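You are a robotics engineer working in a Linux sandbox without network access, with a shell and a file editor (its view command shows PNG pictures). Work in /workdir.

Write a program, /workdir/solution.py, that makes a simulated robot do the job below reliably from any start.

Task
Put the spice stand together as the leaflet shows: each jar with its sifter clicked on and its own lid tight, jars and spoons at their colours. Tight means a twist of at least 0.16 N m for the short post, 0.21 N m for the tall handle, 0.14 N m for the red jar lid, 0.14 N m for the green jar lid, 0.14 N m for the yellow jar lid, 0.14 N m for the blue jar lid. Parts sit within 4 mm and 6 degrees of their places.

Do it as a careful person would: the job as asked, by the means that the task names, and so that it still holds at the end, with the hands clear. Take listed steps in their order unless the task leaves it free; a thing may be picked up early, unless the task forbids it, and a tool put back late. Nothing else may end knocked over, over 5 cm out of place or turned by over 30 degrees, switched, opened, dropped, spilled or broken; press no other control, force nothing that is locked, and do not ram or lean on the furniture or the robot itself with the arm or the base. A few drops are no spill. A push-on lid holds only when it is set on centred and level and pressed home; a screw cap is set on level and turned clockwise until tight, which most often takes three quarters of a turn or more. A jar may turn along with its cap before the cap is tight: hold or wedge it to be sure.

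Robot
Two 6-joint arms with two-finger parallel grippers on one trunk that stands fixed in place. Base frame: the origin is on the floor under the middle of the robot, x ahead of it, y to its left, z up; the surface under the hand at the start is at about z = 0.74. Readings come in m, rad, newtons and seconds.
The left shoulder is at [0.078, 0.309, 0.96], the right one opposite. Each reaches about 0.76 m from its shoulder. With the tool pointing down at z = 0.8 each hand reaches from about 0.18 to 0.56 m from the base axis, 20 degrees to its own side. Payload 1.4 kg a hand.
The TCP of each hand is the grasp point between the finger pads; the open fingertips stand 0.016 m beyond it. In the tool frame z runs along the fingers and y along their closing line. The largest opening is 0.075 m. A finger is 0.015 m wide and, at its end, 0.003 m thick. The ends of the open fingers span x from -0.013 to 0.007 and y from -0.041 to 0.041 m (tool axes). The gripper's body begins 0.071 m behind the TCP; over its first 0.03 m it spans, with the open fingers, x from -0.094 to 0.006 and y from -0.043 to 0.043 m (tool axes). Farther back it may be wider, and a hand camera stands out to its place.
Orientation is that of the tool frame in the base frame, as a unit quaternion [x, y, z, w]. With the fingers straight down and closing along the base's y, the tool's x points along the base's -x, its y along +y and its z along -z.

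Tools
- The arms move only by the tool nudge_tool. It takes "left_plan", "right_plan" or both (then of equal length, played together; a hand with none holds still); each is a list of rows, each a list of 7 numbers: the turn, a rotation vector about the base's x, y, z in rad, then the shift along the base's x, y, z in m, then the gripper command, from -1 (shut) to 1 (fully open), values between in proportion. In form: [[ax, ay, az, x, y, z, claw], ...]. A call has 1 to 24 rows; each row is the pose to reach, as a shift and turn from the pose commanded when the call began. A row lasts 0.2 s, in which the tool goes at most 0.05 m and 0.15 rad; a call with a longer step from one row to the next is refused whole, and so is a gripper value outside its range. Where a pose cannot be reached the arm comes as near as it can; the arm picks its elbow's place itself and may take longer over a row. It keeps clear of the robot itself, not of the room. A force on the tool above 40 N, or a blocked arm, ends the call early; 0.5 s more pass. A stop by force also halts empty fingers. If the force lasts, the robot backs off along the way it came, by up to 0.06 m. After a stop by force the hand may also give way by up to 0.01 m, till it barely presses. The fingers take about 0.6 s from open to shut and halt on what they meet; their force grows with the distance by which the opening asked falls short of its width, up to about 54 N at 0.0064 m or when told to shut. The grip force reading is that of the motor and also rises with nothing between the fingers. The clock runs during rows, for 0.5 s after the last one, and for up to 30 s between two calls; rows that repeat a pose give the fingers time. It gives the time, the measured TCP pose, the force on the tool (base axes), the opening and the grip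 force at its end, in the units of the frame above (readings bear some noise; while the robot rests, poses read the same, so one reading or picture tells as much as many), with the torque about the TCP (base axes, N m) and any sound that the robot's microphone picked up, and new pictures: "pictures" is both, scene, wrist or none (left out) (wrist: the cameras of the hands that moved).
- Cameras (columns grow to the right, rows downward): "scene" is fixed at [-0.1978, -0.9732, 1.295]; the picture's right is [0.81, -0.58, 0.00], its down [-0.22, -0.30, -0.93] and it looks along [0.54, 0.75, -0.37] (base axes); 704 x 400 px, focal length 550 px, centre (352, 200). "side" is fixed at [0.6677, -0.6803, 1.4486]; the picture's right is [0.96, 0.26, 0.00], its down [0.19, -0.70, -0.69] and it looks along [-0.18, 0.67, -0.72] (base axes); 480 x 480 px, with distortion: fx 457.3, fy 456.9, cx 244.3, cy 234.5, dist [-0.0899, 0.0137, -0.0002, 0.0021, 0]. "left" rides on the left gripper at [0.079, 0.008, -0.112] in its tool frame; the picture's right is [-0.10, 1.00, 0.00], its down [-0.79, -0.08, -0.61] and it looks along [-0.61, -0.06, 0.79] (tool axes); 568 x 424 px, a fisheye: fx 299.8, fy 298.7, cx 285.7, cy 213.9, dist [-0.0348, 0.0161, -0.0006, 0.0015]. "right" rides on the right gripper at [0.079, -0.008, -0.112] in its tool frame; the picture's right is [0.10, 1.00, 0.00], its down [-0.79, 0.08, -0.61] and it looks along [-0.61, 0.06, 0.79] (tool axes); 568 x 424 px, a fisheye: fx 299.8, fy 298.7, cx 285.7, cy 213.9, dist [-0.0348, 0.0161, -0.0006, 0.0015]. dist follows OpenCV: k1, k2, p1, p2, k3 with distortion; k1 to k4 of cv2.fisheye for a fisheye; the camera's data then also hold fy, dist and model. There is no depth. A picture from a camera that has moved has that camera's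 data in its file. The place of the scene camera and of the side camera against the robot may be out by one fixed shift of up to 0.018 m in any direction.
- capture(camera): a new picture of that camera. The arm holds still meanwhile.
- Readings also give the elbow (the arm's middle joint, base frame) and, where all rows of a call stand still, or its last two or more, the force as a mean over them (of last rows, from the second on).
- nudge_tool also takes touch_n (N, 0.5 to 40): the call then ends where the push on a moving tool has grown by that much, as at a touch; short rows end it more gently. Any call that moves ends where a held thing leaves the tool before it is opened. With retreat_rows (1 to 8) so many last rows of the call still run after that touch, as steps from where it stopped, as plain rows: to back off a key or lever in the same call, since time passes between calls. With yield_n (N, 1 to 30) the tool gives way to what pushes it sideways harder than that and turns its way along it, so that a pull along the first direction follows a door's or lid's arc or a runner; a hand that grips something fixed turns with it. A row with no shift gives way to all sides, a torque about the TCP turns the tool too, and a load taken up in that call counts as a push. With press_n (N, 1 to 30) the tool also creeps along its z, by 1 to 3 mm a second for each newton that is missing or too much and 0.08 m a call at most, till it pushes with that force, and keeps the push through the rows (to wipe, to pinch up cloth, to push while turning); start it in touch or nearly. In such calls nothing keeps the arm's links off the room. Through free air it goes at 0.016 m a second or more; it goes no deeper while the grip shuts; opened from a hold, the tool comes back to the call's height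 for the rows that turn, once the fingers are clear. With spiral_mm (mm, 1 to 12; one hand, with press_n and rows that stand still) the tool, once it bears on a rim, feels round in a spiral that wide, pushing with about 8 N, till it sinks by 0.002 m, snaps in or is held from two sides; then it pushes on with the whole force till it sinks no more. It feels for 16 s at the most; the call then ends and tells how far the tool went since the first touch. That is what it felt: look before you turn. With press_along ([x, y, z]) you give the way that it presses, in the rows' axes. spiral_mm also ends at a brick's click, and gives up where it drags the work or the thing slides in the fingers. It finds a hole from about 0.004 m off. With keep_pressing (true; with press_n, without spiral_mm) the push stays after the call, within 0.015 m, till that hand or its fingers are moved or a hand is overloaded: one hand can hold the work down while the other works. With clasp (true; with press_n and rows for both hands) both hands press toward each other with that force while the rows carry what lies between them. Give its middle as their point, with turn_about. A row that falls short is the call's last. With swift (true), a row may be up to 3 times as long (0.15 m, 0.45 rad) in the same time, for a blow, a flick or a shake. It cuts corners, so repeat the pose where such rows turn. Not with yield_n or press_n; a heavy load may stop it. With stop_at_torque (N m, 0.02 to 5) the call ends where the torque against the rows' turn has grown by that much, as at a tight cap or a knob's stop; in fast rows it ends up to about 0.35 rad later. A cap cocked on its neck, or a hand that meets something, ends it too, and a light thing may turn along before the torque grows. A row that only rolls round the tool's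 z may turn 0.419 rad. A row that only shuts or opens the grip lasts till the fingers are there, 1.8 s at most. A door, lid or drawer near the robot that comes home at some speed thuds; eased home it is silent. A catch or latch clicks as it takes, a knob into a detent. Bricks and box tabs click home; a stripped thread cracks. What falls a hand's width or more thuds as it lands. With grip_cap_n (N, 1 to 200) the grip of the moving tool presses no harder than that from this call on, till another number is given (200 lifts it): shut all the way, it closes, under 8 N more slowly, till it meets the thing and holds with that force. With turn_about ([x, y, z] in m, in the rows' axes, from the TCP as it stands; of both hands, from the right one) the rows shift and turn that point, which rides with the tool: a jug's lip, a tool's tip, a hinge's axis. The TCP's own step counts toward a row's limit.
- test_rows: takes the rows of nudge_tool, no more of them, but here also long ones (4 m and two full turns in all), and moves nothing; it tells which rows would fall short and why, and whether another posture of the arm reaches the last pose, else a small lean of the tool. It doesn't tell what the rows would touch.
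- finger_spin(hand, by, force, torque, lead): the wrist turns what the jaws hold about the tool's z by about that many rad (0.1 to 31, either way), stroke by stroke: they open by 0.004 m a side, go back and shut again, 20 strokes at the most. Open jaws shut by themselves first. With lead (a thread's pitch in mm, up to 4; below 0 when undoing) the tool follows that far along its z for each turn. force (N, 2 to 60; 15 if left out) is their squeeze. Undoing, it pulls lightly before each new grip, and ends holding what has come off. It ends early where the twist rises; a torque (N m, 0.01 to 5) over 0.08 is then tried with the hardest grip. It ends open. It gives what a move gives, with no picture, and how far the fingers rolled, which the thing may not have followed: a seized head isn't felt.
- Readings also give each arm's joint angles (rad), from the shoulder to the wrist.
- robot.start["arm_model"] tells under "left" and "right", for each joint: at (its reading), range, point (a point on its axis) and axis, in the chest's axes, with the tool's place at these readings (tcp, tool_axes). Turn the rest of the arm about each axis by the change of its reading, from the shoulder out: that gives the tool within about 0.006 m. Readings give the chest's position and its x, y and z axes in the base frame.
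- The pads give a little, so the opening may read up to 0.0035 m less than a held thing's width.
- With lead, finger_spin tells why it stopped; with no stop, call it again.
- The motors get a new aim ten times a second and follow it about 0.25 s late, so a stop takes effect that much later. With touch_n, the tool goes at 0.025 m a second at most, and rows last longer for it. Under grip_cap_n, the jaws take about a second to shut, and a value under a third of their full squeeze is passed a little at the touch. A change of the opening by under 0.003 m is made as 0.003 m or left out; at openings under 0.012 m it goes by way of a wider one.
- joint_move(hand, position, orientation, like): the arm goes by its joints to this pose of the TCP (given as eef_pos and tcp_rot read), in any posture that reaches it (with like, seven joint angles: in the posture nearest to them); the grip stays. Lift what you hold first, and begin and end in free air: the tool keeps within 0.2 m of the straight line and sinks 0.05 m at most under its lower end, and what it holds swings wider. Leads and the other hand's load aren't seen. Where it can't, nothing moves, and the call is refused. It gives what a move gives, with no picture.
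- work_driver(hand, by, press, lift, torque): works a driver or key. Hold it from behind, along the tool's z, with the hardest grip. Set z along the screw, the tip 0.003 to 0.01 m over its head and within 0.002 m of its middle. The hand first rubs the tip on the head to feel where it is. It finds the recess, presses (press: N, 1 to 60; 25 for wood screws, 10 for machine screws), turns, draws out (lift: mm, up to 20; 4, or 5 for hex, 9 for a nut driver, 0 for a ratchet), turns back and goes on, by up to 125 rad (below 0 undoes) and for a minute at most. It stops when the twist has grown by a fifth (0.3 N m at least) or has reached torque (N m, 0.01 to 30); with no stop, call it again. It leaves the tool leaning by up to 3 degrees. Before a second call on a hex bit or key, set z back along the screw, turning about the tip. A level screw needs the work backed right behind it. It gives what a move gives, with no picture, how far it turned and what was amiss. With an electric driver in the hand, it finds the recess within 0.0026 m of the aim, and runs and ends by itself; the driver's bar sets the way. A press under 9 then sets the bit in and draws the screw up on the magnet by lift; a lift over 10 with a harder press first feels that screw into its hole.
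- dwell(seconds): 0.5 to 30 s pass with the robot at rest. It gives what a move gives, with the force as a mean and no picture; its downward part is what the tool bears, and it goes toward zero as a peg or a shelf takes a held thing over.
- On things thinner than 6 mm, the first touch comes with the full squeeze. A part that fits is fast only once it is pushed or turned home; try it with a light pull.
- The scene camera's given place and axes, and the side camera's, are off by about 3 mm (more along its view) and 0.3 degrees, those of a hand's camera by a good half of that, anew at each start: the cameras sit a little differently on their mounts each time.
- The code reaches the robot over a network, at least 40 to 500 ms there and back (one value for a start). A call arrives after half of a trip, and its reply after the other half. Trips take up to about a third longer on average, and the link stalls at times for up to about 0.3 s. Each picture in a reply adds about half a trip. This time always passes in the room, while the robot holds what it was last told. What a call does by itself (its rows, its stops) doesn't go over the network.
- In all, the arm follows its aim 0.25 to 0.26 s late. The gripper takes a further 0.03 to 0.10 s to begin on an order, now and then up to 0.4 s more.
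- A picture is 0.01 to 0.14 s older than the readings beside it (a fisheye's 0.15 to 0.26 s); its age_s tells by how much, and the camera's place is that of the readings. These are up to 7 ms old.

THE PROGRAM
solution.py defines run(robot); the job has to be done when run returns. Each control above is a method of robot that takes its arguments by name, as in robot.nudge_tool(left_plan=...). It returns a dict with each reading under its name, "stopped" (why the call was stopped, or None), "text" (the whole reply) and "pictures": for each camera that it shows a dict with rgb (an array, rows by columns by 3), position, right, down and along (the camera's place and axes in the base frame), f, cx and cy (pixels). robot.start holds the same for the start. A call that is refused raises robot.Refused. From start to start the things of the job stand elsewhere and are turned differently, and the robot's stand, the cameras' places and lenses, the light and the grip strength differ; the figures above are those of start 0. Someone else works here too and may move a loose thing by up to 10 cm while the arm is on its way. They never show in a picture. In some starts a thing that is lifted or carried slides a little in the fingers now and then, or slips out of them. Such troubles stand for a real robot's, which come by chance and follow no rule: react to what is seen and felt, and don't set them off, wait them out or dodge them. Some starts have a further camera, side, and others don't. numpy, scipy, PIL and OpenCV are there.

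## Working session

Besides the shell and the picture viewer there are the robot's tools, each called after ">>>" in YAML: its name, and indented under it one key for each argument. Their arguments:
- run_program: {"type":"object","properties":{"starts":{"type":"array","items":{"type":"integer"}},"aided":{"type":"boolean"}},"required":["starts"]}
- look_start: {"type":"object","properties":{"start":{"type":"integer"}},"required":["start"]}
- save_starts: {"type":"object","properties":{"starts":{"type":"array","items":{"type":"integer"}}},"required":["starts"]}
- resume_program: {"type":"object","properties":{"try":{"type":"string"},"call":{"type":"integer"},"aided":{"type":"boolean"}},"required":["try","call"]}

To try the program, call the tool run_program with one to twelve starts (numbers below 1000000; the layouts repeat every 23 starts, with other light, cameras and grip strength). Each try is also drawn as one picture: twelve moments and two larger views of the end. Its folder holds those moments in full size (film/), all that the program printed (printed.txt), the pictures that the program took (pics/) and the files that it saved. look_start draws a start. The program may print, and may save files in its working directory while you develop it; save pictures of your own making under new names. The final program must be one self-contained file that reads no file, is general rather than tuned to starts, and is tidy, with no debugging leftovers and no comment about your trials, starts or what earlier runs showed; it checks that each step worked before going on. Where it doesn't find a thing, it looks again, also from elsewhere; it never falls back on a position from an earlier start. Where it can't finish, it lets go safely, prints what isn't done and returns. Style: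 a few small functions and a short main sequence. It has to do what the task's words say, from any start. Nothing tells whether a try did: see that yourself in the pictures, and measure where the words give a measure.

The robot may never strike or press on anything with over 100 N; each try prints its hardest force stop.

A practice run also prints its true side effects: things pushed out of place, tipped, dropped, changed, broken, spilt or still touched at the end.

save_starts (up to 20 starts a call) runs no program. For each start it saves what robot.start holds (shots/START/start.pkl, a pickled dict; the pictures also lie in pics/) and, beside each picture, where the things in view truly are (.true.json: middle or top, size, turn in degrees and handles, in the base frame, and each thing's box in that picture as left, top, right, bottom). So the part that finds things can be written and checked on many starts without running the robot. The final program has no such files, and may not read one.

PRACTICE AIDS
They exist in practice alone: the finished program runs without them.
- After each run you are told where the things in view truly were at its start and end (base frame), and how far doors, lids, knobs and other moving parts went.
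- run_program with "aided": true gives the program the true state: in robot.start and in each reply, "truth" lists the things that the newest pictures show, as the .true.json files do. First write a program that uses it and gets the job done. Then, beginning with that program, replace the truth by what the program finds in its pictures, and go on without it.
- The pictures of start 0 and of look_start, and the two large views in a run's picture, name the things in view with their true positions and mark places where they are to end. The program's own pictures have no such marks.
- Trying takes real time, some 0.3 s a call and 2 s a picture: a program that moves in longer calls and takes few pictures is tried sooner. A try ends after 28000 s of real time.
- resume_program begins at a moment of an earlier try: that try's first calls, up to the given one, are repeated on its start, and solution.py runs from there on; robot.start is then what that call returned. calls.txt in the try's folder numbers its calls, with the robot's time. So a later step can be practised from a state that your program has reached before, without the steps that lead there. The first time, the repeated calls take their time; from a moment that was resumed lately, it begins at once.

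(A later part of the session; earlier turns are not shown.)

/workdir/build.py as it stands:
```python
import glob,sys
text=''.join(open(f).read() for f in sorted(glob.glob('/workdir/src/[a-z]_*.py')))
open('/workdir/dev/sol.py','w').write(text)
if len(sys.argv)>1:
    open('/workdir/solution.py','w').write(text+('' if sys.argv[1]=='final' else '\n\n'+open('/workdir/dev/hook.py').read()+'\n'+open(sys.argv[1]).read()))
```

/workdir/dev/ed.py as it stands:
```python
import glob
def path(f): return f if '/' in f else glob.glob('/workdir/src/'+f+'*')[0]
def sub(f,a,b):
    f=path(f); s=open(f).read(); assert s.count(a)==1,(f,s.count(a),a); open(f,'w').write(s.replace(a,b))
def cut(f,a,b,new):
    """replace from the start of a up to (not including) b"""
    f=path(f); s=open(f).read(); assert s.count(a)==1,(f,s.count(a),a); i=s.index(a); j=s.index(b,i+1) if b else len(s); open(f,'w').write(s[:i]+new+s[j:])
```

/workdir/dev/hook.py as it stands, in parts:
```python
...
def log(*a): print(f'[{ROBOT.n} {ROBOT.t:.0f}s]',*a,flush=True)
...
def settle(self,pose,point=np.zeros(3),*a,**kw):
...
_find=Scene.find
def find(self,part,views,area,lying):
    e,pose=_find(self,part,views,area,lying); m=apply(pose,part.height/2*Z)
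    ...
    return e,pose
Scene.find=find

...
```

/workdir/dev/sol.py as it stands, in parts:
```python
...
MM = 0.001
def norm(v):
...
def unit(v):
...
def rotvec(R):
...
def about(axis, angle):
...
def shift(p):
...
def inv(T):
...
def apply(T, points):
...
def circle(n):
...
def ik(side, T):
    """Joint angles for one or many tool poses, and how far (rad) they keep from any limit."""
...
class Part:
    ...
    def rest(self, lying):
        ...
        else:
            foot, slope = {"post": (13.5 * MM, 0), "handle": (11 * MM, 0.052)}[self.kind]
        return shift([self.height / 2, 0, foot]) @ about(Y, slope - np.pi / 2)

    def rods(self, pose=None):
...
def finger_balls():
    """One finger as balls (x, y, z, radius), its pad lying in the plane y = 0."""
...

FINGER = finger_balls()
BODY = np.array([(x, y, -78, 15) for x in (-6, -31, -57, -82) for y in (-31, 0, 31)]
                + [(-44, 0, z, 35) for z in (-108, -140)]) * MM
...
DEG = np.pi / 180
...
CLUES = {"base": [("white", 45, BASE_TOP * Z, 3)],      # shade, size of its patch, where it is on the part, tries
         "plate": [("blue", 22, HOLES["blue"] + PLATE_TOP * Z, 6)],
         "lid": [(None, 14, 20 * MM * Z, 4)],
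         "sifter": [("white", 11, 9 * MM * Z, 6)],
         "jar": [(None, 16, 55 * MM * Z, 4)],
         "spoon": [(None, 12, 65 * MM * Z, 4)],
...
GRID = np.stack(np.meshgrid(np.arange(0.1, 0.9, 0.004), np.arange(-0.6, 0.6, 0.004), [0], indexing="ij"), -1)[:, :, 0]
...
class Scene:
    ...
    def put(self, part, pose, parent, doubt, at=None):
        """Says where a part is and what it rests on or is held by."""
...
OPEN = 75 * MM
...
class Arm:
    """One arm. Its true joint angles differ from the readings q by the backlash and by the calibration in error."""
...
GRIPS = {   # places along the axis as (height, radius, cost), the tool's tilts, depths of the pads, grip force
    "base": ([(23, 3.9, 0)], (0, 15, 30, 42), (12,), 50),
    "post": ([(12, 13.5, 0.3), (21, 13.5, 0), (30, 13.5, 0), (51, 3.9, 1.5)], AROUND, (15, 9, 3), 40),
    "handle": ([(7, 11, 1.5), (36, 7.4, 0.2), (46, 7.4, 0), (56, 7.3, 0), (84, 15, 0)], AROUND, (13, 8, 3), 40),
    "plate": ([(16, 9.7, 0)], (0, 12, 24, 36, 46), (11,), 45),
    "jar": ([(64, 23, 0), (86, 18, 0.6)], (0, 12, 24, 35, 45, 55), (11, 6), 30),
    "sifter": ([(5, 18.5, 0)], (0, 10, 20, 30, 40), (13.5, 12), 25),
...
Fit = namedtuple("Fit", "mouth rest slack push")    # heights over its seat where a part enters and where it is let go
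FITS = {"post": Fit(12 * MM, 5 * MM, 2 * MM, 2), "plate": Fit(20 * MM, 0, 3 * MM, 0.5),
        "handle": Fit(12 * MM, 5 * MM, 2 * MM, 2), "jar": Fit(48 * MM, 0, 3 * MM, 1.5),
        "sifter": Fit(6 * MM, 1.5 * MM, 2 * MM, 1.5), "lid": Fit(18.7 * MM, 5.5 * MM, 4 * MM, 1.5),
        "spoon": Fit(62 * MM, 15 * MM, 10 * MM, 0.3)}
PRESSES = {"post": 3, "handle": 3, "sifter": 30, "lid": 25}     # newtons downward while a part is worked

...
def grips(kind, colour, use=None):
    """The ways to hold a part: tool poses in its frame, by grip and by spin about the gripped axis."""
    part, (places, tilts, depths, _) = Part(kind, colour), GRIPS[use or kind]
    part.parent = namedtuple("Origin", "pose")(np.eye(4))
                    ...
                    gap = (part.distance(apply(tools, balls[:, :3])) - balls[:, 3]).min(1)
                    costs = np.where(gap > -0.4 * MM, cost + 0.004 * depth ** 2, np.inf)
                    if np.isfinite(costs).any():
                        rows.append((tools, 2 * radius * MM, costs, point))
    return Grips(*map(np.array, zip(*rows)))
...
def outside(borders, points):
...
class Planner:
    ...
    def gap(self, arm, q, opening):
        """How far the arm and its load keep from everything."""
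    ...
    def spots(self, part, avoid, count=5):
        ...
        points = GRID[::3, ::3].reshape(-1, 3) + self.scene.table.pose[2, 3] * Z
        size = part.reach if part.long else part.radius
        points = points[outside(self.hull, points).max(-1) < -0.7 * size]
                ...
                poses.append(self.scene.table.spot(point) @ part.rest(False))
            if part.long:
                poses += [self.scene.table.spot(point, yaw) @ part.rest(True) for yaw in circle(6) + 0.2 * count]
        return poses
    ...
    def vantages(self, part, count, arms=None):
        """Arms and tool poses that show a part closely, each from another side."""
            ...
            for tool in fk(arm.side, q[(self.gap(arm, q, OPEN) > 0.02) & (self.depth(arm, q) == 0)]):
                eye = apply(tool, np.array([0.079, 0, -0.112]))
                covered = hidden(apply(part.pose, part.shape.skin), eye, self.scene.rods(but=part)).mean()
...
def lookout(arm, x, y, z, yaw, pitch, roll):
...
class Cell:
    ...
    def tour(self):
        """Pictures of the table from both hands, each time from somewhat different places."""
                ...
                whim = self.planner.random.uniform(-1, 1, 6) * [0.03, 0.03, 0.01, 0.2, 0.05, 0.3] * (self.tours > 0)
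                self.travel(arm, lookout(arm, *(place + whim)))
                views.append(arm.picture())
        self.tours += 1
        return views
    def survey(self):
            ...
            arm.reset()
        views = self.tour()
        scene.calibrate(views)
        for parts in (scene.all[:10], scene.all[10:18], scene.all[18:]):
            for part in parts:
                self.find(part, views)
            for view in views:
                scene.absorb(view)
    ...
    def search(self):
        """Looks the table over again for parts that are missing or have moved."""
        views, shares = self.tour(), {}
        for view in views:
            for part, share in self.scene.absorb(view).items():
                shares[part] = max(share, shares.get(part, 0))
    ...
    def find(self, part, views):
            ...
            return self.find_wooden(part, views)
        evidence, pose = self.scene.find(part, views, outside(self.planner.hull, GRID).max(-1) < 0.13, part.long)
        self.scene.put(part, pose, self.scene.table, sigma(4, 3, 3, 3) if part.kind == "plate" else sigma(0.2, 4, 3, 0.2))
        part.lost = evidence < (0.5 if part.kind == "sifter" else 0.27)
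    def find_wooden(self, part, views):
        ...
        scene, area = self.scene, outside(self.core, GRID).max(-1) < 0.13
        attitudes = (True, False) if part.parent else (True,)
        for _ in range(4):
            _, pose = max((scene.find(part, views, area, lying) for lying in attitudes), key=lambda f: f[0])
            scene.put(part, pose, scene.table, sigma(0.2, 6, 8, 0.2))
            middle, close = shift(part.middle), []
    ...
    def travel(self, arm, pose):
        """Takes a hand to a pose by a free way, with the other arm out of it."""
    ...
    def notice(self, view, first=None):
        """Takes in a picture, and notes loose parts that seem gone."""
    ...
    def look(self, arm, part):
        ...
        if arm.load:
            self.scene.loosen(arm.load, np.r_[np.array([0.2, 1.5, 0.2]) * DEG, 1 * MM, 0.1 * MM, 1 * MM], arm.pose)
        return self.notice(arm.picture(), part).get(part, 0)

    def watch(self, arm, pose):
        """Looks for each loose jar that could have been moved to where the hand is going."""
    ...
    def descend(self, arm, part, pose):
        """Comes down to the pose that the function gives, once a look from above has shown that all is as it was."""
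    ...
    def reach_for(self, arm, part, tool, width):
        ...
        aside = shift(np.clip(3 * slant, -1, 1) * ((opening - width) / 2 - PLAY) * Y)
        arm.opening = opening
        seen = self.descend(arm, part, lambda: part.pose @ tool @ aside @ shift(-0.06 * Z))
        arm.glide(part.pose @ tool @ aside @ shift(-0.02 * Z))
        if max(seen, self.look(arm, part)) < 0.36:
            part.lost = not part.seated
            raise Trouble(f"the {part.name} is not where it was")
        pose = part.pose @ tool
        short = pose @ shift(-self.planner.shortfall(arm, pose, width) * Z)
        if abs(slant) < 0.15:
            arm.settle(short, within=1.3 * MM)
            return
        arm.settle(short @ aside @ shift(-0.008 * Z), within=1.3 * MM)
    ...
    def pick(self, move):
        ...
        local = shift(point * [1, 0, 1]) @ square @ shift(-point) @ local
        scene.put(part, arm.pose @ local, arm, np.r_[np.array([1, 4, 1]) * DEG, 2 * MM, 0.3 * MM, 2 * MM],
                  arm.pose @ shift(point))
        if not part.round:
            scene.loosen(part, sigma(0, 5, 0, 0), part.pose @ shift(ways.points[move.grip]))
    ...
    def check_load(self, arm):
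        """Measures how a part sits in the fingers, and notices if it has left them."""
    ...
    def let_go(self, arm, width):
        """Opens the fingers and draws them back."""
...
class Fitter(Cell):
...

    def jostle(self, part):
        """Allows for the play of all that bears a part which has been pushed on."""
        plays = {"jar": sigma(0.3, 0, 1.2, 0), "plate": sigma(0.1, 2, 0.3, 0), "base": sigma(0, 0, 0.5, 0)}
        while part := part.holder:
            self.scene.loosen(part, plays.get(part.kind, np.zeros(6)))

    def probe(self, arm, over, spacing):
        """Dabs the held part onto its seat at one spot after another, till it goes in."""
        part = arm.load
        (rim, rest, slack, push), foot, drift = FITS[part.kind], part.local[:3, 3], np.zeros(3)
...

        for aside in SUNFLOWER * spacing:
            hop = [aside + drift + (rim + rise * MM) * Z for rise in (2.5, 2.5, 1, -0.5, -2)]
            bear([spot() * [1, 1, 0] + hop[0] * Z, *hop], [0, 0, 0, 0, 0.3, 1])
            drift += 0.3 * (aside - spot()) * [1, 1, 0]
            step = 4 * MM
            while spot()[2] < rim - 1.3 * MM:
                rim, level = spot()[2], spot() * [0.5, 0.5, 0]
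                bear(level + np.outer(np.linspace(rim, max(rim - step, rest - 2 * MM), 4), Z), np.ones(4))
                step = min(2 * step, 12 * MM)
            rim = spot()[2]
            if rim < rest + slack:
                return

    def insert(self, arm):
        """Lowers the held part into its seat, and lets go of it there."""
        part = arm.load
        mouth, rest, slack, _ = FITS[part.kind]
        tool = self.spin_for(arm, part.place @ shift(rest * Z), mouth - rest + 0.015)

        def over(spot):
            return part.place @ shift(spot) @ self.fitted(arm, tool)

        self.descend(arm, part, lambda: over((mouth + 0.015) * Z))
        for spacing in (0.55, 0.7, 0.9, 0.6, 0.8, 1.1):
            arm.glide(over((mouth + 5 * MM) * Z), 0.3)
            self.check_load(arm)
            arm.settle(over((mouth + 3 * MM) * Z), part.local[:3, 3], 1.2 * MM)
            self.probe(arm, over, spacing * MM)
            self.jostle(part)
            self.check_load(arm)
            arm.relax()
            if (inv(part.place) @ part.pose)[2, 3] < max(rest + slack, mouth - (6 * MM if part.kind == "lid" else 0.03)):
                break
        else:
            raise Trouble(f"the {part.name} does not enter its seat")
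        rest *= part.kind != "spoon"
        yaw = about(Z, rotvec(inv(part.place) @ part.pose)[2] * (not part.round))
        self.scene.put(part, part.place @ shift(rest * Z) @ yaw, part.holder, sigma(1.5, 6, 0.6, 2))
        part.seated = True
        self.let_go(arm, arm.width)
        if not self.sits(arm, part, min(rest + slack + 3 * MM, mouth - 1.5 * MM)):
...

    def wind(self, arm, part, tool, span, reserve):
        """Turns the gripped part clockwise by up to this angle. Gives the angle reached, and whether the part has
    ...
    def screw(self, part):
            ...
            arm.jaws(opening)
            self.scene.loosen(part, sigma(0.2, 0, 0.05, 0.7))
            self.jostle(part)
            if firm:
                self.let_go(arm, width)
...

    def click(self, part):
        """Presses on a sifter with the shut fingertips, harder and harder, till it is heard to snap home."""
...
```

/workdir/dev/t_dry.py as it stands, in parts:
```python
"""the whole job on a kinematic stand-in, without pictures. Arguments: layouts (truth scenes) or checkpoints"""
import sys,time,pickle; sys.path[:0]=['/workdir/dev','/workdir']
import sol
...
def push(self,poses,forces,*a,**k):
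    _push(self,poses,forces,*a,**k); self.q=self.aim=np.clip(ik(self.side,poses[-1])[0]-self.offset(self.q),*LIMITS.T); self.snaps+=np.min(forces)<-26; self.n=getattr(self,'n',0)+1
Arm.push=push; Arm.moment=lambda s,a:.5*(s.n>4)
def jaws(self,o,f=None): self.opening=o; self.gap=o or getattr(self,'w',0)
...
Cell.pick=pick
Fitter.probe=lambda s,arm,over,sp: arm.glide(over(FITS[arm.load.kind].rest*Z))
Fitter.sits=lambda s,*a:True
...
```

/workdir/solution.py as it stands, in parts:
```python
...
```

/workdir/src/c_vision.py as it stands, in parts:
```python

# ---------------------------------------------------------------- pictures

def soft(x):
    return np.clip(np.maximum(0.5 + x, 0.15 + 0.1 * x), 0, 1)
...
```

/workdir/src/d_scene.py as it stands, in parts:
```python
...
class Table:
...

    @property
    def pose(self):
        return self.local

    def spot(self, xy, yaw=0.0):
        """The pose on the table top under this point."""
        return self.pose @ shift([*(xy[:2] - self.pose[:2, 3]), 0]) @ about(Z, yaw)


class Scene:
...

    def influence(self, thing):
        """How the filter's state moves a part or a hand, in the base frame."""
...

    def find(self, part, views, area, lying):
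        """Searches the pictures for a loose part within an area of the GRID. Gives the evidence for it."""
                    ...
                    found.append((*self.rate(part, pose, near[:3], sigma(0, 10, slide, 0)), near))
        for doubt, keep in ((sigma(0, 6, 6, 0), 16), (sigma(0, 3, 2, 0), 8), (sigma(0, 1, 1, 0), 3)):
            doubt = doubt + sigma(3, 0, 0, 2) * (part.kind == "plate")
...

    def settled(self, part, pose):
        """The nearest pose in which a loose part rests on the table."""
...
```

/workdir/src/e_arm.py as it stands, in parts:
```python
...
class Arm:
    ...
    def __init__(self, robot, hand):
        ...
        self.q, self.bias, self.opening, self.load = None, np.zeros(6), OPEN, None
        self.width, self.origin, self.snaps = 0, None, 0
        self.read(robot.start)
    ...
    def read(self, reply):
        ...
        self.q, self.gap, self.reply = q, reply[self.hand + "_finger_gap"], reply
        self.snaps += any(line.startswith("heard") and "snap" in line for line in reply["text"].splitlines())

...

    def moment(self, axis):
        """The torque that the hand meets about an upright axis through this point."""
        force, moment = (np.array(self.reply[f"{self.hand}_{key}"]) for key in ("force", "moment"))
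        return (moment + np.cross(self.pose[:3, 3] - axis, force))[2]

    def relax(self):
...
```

View /workdir/runs/036_start0/film.png

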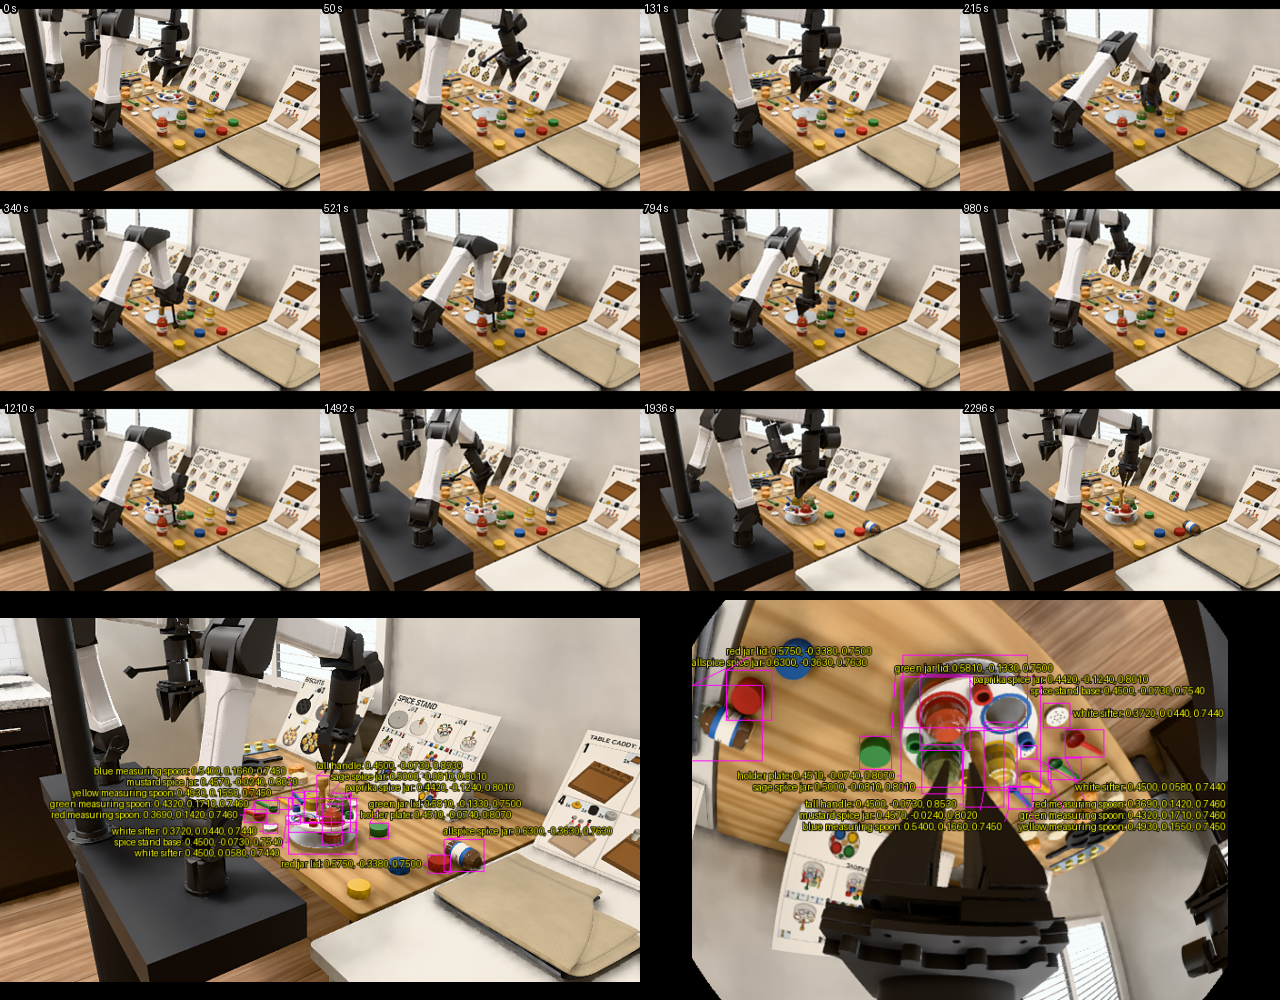

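```bash
cd /workdir
cat > /tmp/e1.py <<'E'
import sys; sys.path.insert(0,'/workdir/dev')
from ed import *
# ---- parts
sub('b_','''foot, slope = {"post": (13.5 * MM, 0), "handle": (11 * MM, 0.052)}[self.kind]
        return shift([self.height / 2, 0, foot]) @ about(Y, slope - np.pi / 2)
''','''foot, slope = {"post": (13.5 * MM, 0), "handle": (11 * MM, 0.052), "jar": (23 * MM, 0)}[self.kind]
        return shift([self.height / 2, 0, foot]) @ about(Y, slope - np.pi / 2)

    def attitudes(self):
        """The rests in which to look for it: the one in which it is laid out and, later, one after a fall."""
        if self.kind == "plate":
            return [shift(12 * MM * Z)] + [self.rest(False)] * bool(self.parent)
        topples = self.parent and self.kind in ("post", "handle", "jar")
        return [self.rest(self.long)] + ([self.rest(not self.long)] if topples else [])
''')
sub('b_','''FINGER = finger_balls()
''','''FINGER, EYE = finger_balls(), np.array([79, 0, -112]) * MM
''')
# ---- scene
cut('d_','    def find(self, part, views, area, lying):','        for doubt, keep in','''    def guesses(self, part, views, area, rest):
        """Rough fits of a part in this rest at all likely places, each with the views that show it best."""
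        lying = rest[2, 2] < 0.7
        for shade, size, mark, count in CLUES[part.kind]:
            mark = apply(rest, mark)
            height = self.table.pose[2, 3] + mark[2]
            for place in self.clues(part, views, area, shade or part.colour, size, height, count):
                near = sorted((v for v in views if v.shows(place[None] + 0.01 * Z, self.rods(but=part))[0]),
                              key=lambda v: norm(v.pose[:3, 3] - place))[:5]
                slide = 18 if lying and part.height > 0.08 else min(size, 13)
                for yaw in circle(12 if lying or not part.round else 1):
                    pose = self.table.spot(place, yaw) @ shift(mark * [-1, -1, 0]) @ rest
                    yield *self.rate(part, pose, near[:3], sigma(0, 10, slide, 0)), near

    def find(self, part, views, area):
        """Searches the pictures for a loose part within an area of the GRID. Gives the evidence and the pose."""
        found = [guess for rest in part.attitudes() for guess in self.guesses(part, views, area, rest)]
''')
sub('d_','''    def settled(self, part, pose):''','''    def respin(self, part, view):
        """Finds how a spoon has turned in its socket."""
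        poses = [part.pose @ about(Z, yaw) for yaw in circle(12)]
        _, pose = max((self.rate(part, pose, [view], sigma(2, 12, 0.5, 1)) for pose in poses), key=lambda f: f[0])
        self.put(part, pose, part.holder, sigma(2, 8, 0.6, 2))

    def settled(self, part, pose):''')
# ---- arm
sub('e_','self.width, self.origin, self.snaps = 0, None, 0','self.width, self.origin, self.snapped = 0, None, False')
sub('e_','self.snaps += any(','self.snapped |= any(')
sub('e_','''    def moment(self, axis):
        """The torque that the hand meets about an upright axis through this point."""
        force, moment = (np.array(self.reply[f"{self.hand}_{key}"]) for key in ("force", "moment"))
        return (moment + np.cross(self.pose[:3, 3] - axis, force))[2]
''','''    @property
    def force(self):
        return np.array(self.reply[self.hand + "_force"])

    def moment(self, axis):
        """The torque that the hand meets about an upright axis through this point."""
        return self.reply[self.hand + "_moment"][2] + np.cross(self.pose[:3, 3] - axis, self.force)[2]
''')
# ---- plan
sub('f_','(56, 7.3, 0), (84, 15, 0)]','(56, 7.3, 0), (84, 15, 1)]')
sub('f_','"jar": ([(64, 23, 0), (86, 18, 0.6)], (0, 12, 24, 35, 45, 55), (11, 6), 30),','"jar": ([(45, 23, 1), (64, 23, 0), (86, 18, 0.6)], (0, 12, 24, 35, 45, 55, 66, 78), (11, 6), 30),')
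cut('f_','FITS = {','PRESSES =','''FITS = {"post": Fit(12 * MM, 5 * MM, 4 * MM, 2), "plate": Fit(20 * MM, 0, 5 * MM, 0.5),
        "handle": Fit(12 * MM, 5 * MM, 4 * MM, 2), "jar": Fit(48 * MM, 0, 6 * MM, 1.5),
        "sifter": Fit(6 * MM, 1.5 * MM, 2 * MM, 1.5), "lid": Fit(18.7 * MM, 5.5 * MM, 7 * MM, 1.5),
        "spoon": Fit(62 * MM, 15 * MM, 10 * MM, 0.3)}
''')
sub('f_','''    """The ways to hold a part: tool poses in its frame, by grip and by spin about the gripped axis."""''',
'''    """The ways to hold a part: tool poses in its frame, by grip and by spin about the gripped axis.
    The camera has to see a tall part from the side, or it cannot tell where its foot is."""''')
sub('f_','''                    costs = np.where(gap > -0.4 * MM, cost + 0.004 * depth ** 2, np.inf)
                    if np.isfinite(costs).any():
''','''                    blind = max(1 - np.arccos(unit(apply(tools[0], EYE) - point)[2]) / 0.65, 0) * (part.height > 0.05)
                    costs = np.where(gap > -0.4 * MM, cost + 0.004 * depth ** 2 + 12 * blind ** 3, np.inf)
                    if np.isfinite(costs).any() and blind < 0.65:
''')
sub('f_','eye = apply(tool, np.array([0.079, 0, -0.112]))','eye = apply(tool, EYE)')
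sub('f_','size = part.reach if part.long else part.radius','lies = part.long or part.lying\n        size = part.reach if lies else part.radius')
sub('f_','            if part.long:\n','            if lies:\n')
# ---- hands
sub('g_','''        evidence, pose = self.scene.find(part, views, outside(self.planner.hull, GRID).max(-1) < 0.13, part.long)
''','''        evidence, pose = self.scene.find(part, views, outside(self.planner.hull, GRID).max(-1) < 0.13)
''')
sub('g_','''        attitudes = (True, False) if part.parent else (True,)
''','')
sub('g_','''            _, pose = max((scene.find(part, views, area, lying) for lying in attitudes), key=lambda f: f[0])
''','''            _, pose = scene.find(part, views, area)
''')
sub('g_','np.r_[np.array([0.2, 1.5, 0.2]) * DEG, 1 * MM, 0.1 * MM, 1 * MM], arm.pose)','np.r_[np.array([0.2, 0.6, 0.2]) * DEG, np.array([0.4, 0.1, 0.4]) * MM], arm.pose)')
sub('g_','''    def watch(self, arm, pose):''','''    def inspect(self, part, good=lambda: True):
        """Looks at a part from up to three sides, till it is seen well. Gives the best share of its edges found."""
        seen = 0
        for arm, tool in self.planner.vantages(part, 3):
            self.travel(arm, tool)
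            self.scene.jostle(part)
            seen = max(seen, share := self.look(arm, part))
            if share >= 0.5 and good():
                break
        return seen

    def watch(self, arm, pose):''')
sub('g_','''        arm.opening = opening
        seen = self.descend(arm, part, lambda: part.pose @ tool @ aside @ shift(-0.06 * Z))
        arm.glide(part.pose @ tool @ aside @ shift(-0.02 * Z))
        if max(seen, self.look(arm, part)) < 0.36:
            part.lost = not part.seated
            raise Trouble(f"the {part.name} is not where it was")
''','''        arm.opening = opening
        for inspected in (False, True):
            seen = self.descend(arm, part, lambda: part.pose @ tool @ aside @ shift(-0.06 * Z))
            arm.glide(part.pose @ tool @ aside @ shift(-0.02 * Z))
            if max(seen, self.look(arm, part)) >= 0.36 or inspected:
                break
            arm.glide(arm.pose @ shift(-0.04 * Z))
            if self.inspect(part) < 0.36:
                part.lost = not part.seated
                raise Trouble(f"the {part.name} is not where it was")
''')
sub('g_','''        scene.put(part, arm.pose @ local, arm, np.r_[np.array([1, 4, 1]) * DEG, 2 * MM, 0.3 * MM, 2 * MM],
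                  arm.pose @ shift(point))
''','''        doubt = np.array([1, 1.5, 1, 0.8, 0.3, 0.8] if part.round and not part.lying else [1, 4, 1, 2, 0.3, 2])
        scene.put(part, arm.pose @ local, arm, doubt * np.repeat([DEG, MM], 3), arm.pose @ shift(point))
''')
# ---- job
cut('h_','    def jostle(self, part):','    def probe(','')
sub('d_','''    def influence(self, thing):''','''    def jostle(self, part):
        """Allows for the play of a seated part and of all that bears it, after it has been pushed on."""
        plays = {"jar": sigma(0.3, 0, 1.2, 0), "plate": sigma(0.1, 2, 0.3, 0), "base": sigma(0, 0, 0.5, 0)}
        if part.seated:
            self.loosen(part, sigma(0.2, 0, 0.05, 0.7))
        while (part := part.holder) and part.found:
            self.loosen(part, plays.get(part.kind, np.zeros(6)))

    def influence(self, thing):''')
cut('h_','        for aside in SUNFLOWER * spacing:','    def wind(','''        for aside in SUNFLOWER * spacing:
            hop = [aside + drift + (rim + rise * MM) * Z for rise in (5, 5, 5, 3.5, 2, 0.5, -1, -2)]
            bear([spot() * [1, 1, 0] + hop[0] * Z, *hop], [0, 0, 0, 0, 0, 0, 0.2, 0.6, 1])
            drift += 0.3 * (aside - spot()) * [1, 1, 0]
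            step = 4 * MM
            while spot()[2] < rim - 1.3 * MM:
                rim, level = spot()[2], spot() * [0.5, 0.5, 0]
                bear(level + np.outer(np.linspace(rim, max(rim - step, rest - 2 * MM), 4), Z), np.ones(4))
                step = min(2 * step, 12 * MM)
            rim = spot()[2]
            if rim < rest + slack:
                return True
        return False

    def insert(self, arm):
        """Lowers the held part into its seat, and lets go of it there."""
        part = arm.load
        mouth, rest, slack, _ = FITS[part.kind]
        tool = self.spin_for(arm, part.place @ shift(rest * Z), mouth - rest + 0.015)

        def over(spot):
            return part.place @ shift(spot) @ self.fitted(arm, tool)

        self.descend(arm, part, lambda: over((mouth + 0.015) * Z))
        for hand in self.arms:
            hand.snapped = False
        for k, spacing in enumerate((0.55, 0.8, 1.0, 0.7, 1.2, 0.9)):
            arm.glide(over((mouth + 6 * MM) * Z), 0.3)
            self.check_load(arm)
            arm.settle(over((mouth + 4 * MM) * Z), part.local[:3, 3], 1.2 * MM)
            entered = self.probe(arm, over, spacing * MM)
            self.scene.jostle(part)
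            seen = self.check_load(arm)
            arm.relax()
            miss = (inv(part.place) @ part.pose)[:3, 3]
            if entered and seen >= 0.4 - 0.1 * k and norm(miss[:2]) < 4 * MM and miss[2] < (rest + slack + mouth) / 2:
                break
        else:
            raise Trouble(f"the {part.name} does not enter its seat")
        rest *= part.kind != "spoon"
        yaw = about(Z, rotvec(inv(part.place) @ part.pose)[2] * (not part.round))
        self.scene.put(part, part.place @ shift(rest * Z) @ yaw, part.holder, sigma(1.5, 6, 0.6, 2))
        part.seated = True
        self.let_go(arm, arm.width)
        if not self.sits(arm, part, min(rest + slack + 3 * MM, mouth - 1.5 * MM)):
            part.seated = False
            raise Trouble(f"the {part.name} does not sit in its place")

    def sits(self, arm, part, height):
        """Whether pictures, if need be from several sides, show a part level in its seat and under this height."""
        def good():
            miss = inv(part.seat) @ part.local
            return miss[2, 3] < height and norm(miss[:2, 3]) < 5 * MM and miss[2, 2] > np.cos(6 * DEG)

        seen = self.look(arm, part)
        if seen < 0.5 or not good():
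            self.scene.loosen(part, sigma(1.5, 5, 0.8, 2.5))
            seen = max(seen, self.inspect(part, good))
        if seen < 0.3:
            part.seated, part.lost = False, True
        return part.seated and good()

''')
sub('h_','''            self.scene.loosen(part, sigma(0.2, 0, 0.05, 0.7))
            self.jostle(part)
''','''            self.scene.jostle(part)
''')
cut('h_','    def click(self, part):','\n\n# ------','''    def press(self, part):
        """Presses on a sifter with the shut fingertips, harder and harder, till it is heard to snap home."""
        arm, tool, _, _, cost = self.planner.stroke(part, "press", [0])
        if cost == np.inf:
            raise Trouble(f"no hand can press on the {part.name}")
        arm.jaws(0, GRIPS["press"][3])
        self.descend(arm, part, lambda: part.pose @ shift(0.02 * Z) @ tool)
        arm.settle(part.pose @ shift(0.004 * Z) @ tool, 16 * MM * Z, 1.3 * MM)
        for force in (3, 14, 20, 25, 30, 34, 38, 42):
            if arm.push([part.pose @ tool], -force * Z, 16 * MM * Z) or arm.snapped or norm(arm.force) > 34:
                break
        arm.relax()
        arm.glide(shift(0.03 * Z) @ arm.pose)
        arm.jaws(OPEN)
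        self.scene.jostle(part)

    def click(self, part):
        """Clicks a sifter home. One that stays silent under two different presses has to be set on anew."""
        for tried in range(3):
            if any(arm.snapped for arm in self.arms):
                self.scene.put(part, part.place, part.holder, sigma(1, 0, 0.3, 1))
                return
            if tried < 2:
                self.press(part)
                self.planner.whim += 2
        part.seated = False
        raise Trouble(f"the {part.name} does not click")
''')
sub('g_','''        return self.notice(arm.picture(), part).get(part, 0)
''','''        view = arm.picture()
        if part.kind == "spoon" and part.seated:
            self.scene.respin(part, view)
        return self.notice(view, part).get(part, 0)
''')
sub('/workdir/dev/t_dry.py','self.snaps+=np.min(forces)<-26','self.snapped|=bool(np.min(forces)<-26)')
sub('/workdir/dev/t_dry.py','arm.glide(over(FITS[arm.load.kind].rest*Z))','arm.glide(over(FITS[arm.load.kind].rest*Z)) or True')
sub('/workdir/dev/t_dry.py','Arm.push=push; ','Arm.push=push; Arm.force=np.zeros(3); ')
cut('/workdir/dev/hook.py','def find(self,part,views,area,lying):','Scene.find=find','''def find(self,part,views,area):
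    e,pose=_find(self,part,views,area); m=apply(pose,part.height/2*Z)
    if part.kind in('post','handle') or part.parent or e<.35: log('  find',part.name,'%.2f'%e,m[:2].round(3).tolist(),'axis %.0f'%np.degrees(np.arctan2(pose[1,2],pose[0,2])) if pose[2,2]<.7 else 'up',len(views))
    return e,pose
''')
E
python3 /tmp/e1.py && python3 build.py && cat dev/t_plan.py | head -40
```

```text
import sys,time; sys.path[:0]=['/workdir/dev','/workdir']
from sol import *
from tools_truth import things,start
from t_find import short
cv2.setNumThreads(1)
class R:
    def __init__(s,st): s.start=st
Z0=sigma(0,0,0,0)
def truth_job(s,flip=(0,0)):
    job=Job(R(start(s))); sc=job.scene
    th=things(s); base=[t for t in th if 'base' in t['name']][0]
    for t in th:
        n=short(t['name']); p=[p for p in sc.all if p.name==n and not p.parent][0]; yaw=np.radians(t['yaw']); c=np.array(t['centre'])
        if p.kind=='spoon':
            yaw+=np.pi/2
            if polar(1,yaw)@(c-base['centre'])<0: yaw+=np.pi
        if p.kind=='handle': yaw+=np.pi/2+np.pi*flip[1]
        if p.kind=='post': yaw+=np.pi*flip[0]
        sc.put(p,sc.table.spot(c,yaw)@shift(12*MM*Z*(p.kind=='plate'))@p.rest(p.long),sc.table,Z0)
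    d=polar(1,np.radians(base['yaw']+90)); side=np.array([d[1],-d[0],0])
    todo=[(sc.lids[1],(-.12,.25),side),(sc.lids[2],(-.02,.26),side)]+[(p,o,d) for p,o in zip([p for p in sc.sifters if not p.parent],((0,-.13),(.07,-.12),(-.1,-.1)))]
    for p,off,way in todo:
        for k in range(20):
            c=base['centre']+d*off[0]+side*off[1]+way*.005*k
            if min(o.distance(np.array([[c[0],c[1],.745]]))[0] for o in sc.known)>p.radius+.012: break
        sc.put(p,sc.table.spot(c),sc.table,Z0)
    job.planner.hull=patch(sc.known); job.planner.taboo.append((sc.plate.middle,.12)); return job
def describe(m,last):
    g=grips(m.part.kind,m.part.colour); T=m.part.pose@m.tool
    return '%s:%s h%.0f t%.0f p%.0f%s%s'%(m.arm.hand[0],m.part.name,g.points[m.grip][2]*1e3,np.degrees(np.arccos(min(1,-m.tool[2,2])))*np.sign(m.tool[2,0]),np.degrees(np.arccos(min(1,-T[2,2]))),' i%.0f'%np.degrees(np.arcsin(abs(T[2,1]))) if abs(T[2,1])>.15 else '','' if last else '>up' if m.goal[2,2]>.7 else '>ly')
def simulate(job,part):
    out=[]; sc=job.scene
    for k in range(8):
        try: m,last=job.next_move(part)
        except Trouble: out.append('STUCK:'+part.name); break
        if not last or part.kind in('post','handle','spoon') or (m.part.pose@m.tool)[2,2]>-.8: out.append(describe(m,last))
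        if last: break
        sc.put(m.part,m.goal,sc.table,Z0)
    else: out.append('LOOP')
    sc.put(part,part.place@shift(FITS[part.kind].rest*Z*(part.kind!='spoon')),part.holder,Z0); part.seated=True
```

```bash
cd /workdir && cat > /tmp/e2.py <<'E'
import sys; sys.path.insert(0,'/workdir/dev')
from ed import *
sub('g_','''            self.scene.jostle(part)
            seen = max(seen, share''','''            if part.seated:
                self.scene.jostle(part)
            seen = max(seen, share''')
sub('g_','''        views, shares = self.tour(), {}
        for view in views:
''','''        views = self.tour()
        shares = {part: 0 for part in self.scene.all if part.lost and part.parent not in (None, *self.arms)}
        for part in shares:
            part.lost = False
        for view in views:
''')
sub('g_','''                self.travel(arm, lookout(arm, *(place + whim)))
                views.append(arm.picture())
''','''                pose = lookout(arm, *(place + whim))
                q, spare = ik(arm.side, pose)
                if spare > 0.05 and self.planner.gap(arm, q[None], OPEN)[0] > 0.015:
                    self.travel(arm, pose)
                    views.append(arm.picture())
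''')
E
python3 /tmp/e2.py && python3 build.py && cat > dev/dry_all.sh <<'E'
#!/bin/bash
# dry runs of the given layouts on two processes
cd /workdir; export OMP_NUM_THREADS=1 OPENBLAS_NUM_THREADS=1
echo ${@:-$(seq 0 22)} | tr ' ' '\n' | xargs -P2 -n1 python3 dev/t_dry.py 2>&1 | sort -n > /tmp/dry.txt
E
chmod +x dev/dry_all.sh; time dev/dry_all.sh; cut -c1-700 /tmp/dry.txt
```

```text
Still running in the background as job /tmp/bash_jobs.1000/e582b8f83f5e (pid 9322).
```

```bash
cd /workdir && python3 - <<'E'
import re
for l in open('/tmp/dry.txt'):
    l=l.strip()
    # collapse repeats
    l=re.sub(r'(!![a-z ]+?)( \1)+',r'\1*',l)
    print(l[:900]); print()
E
```

```text
0 r:base h23 t15 p15>up[ 0.44 -0.07] r:post h12 t-90 p45 i45>ly (r210/0) r:blue jar h64 t-45 p45>up (r120/15) (r75/10) (l60/30) (r60/30) (r75/10)  52s

1 r:red jar h64 t-0 p0>up !!base cannot be brought nearer r:post h21 t-105 p33 i30>ly (r150/15) (r90/30) !!no free way for left arm r:yellow jar h64 t-24 p24>up l:sifter PULL p55 (l30/40) (r30/30) (r60/30) (r45/40) l:yellow spoon h58 t-90 p2>ly l:blue spoon h58 t90 p0>ly  41s

2 r:red jar h64 t-0 p0>up r:base h23 t15 p15>up[ 0.45 -0.1 ] r:post h12 t90 p45 i45>ly (r195/0) (r120/15) l:sifter h5 t-30 p30>up (r75/0) (r75/10) (r90/10) r:green lid PULL p45 (r60/30) !!no hand can bring blue spoon to its place MISSING blue spoon 50s

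3 r:base h23 t-0 p0>up[ 0.41 -0.05] r:post h21 t-135 p45>ly (r195/0) (r135/15) (r90/10) (r45/10) (r75/40) l:yellow spoon h58 t-90 p2>ly l:blue spoon h58 t90 p0>ly  46s

4 l:sifter h5 t-0 p0>up l:base h23 t-0 p0>up[0.41 0.04] l:blue jar h64 t-55 p55>up (l195/0) (l135/15) (l60/30) (l75/10) l:yellow lid h12 t-48 p48>up (l90/10) r:green lid PULL p62 (l75/0) l:green spoon h58 t-90 p15 i15>ly !!no hand can bring yellow spoon to its place !!no hand can bring blue spoon to its place MISSING yellow spoon blue spoon 52s

5 r:red jar h64 t-0 p0>up r:base h23 t-0 p0>up[ 0.41 -0.05] (r195/0) (r120/15) (r60/0) r:green lid h12 t-48 p48>up (r90/10) (r60/30)  50s

6 l:sifter h5 t-0 p0>up r:base h23 t-15 p15>up[ 0.41 -0.05] (r195/0) r:yellow jar h64 t-35 p35>up r:blue jar h64 t-55 p55>up (r135/15) (r90/10) (r75/0) (r75/10) (r60/30) l:yellow spoon h58 t-90 p30 i30>ly l:blue spoon h58 t90 p0>ly  49s

7 l:yellow spoon h58 t55 p33>ly !!yellow spoon cannot be put there as it is held l:yellow spoon h58 t55 p33>ly !!yellow spoon cannot be put there as it is held l:yellow spoon h58 t55 p33>ly l:base h23 t-30 p30>up[0.45 0.1 ] r:post h21 t-120 p30>ly (l195/0) (l120/15) !!no free way for left arm (l75/0) (l60/30) r:yellow lid PULL p45 (l75/10) l:blue lid PULL p55 l:blue lid h12 t-48 p48>up (l90/10) r:yellow spoon PULL p45 r:yellow spoon h58 t90 p30 i30>ly !!no hand can bring blue spoon to its place MISSING blue spoon 67s

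8 (r210/0) (r120/15) (r60/30) (r60/20) (l75/40) (r60/0)  38s

9 r:sifter h5 t-0 p0>up r:base h23 t-0 p0>up[ 0.44 -0.07] (r195/0) (r135/15) (r60/30) (r60/0) (r90/10) (r75/10) l:yellow spoon h58 t-90 p2>ly  45s

10 r:red jar h64 t-0 p0>up r:base h23 t-15 p15>up[ 0.44 -0.07] r:yellow jar h64 t-24 p24>up r:post h30 t-135 p47 i15>ly (r210/0) (r120/15) (r60/30) (r90/10) (r75/10) (r60/0) l:yellow spoon h58 t76 p12>ly l:blue spoon h58 t90 p0>ly  54s

11 l:sifter h5 t-0 p0>up !!base cannot be brought nearer (l165/15) (l105/30) r:yellow lid h12 t-30 p30>up (l60/40) (r45/40) (l90/40) l:green lid PULL p55 l:green lid h12 t-48 p48>up (l45/20) l:yellow spoon h58 t-90 p2>ly !!no free way for right arm MISSING green spoon 79s

12 l:sifter h5 t-0 p0>up l:base h23 t15 p15>up[0.41 0.04] (l210/0) (l120/15) (l60/30) (l75/10) (l45/0) (l75/10) !!no hand can bring blue spoon to its place !!no hand can bring green spoon to its place !!no hand can bring yellow spoon to its place MISSING green spoon yellow spoon blue spoon 48s

13 r:handle h46 t65 p22>ly r:base h23 t-30 p30>up[ 0.42 -0.06] (r195/0) (r135/15) (r90/10) (r60/30) (r60/0)  48s

14 r:green jar h64 t-0 p0>up r:handle h46 t-120 p33>ly l:base h23 t-30 p30>up[ 0.42 -0.06] r:post PULL p45 r:post h30 t-135 p47 i15>ly (r195/0) r:handle h56 t77 p10>ly (r120/15) (r90/10) (r60/30) (r60/0) l:blue spoon h58 t90 p0>ly  69s

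15 l:sifter h5 t-0 p0>up l:post h21 t-135 p45>ly l:base h23 t-30 p30>up[0.41 0.04] l:post h30 t-135 p47 i15>ly (l195/0) (l135/15) r:sifter PULL p35 (l45/10) (l60/0) (l75/10) l:green spoon h58 t90 p3>ly l:yellow spoon h58 t90 p2>ly !!no free way for right arm  90s

16 r:post h21 t-120 p30>ly (l210/0) (l120/15) BODY (r90/10) (l45/10) (l90/10) !!no free way for right arm MISSING green spoon red spoon 90s

17 (r195/0) (r135/15) BODY (r60/30) (r75/0) (r90/10) (r105/0)  37s

18 r:post h21 t65 p38 i30>ly (r180/15) (r120/30) (r60/20) (r105/40) (r60/0) (l75/40) !!no free way for left arm MISSING blue spoon 55s

19 r:sifter h5 t-0 p0>up r:base h23 t-0 p0>up[ 0.41 -0.05] (r195/0) !!no free way for left arm BODY (r195/0) !!no free way for left arm BODY (r195/0) BODY (r135/15) (r75/0) (r60/30) (r90/10) r:green lid PULL p62 r:green lid h12 t-48 p48>up (r90/10) l:green spoon h58 t-76 p11>ly !!green spoon cannot be put there as it is held  53s

20 r:base h23 t-0 p0>up[ 0.4  -0.04] r:yellow jar h64 t-45 p45>up (r195/0) (r135/15) (r60/0) (r90/10) (r45/10) (r90/10) l:yellow spoon h58 t90 p2>ly  49s

21 r:red jar h64 t-0 p0>up l:post h12 t-135 p45>ly r:base h23 t-15 p15>up[ 0.44 -0.07] l:post h12 t-135 p45>ly (r195/0) r:green jar h64 t-0 p0>up (r120/15) !!no free way for right arm (l60/30) (r75/10) (r60/30) (r75/10)  56s

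22 (r195/0) (r225/0) (r60/30) (r105/0) (r90/10) (r75/0) !!no hand can bring red spoon to its place MISSING red spoon 40s
```

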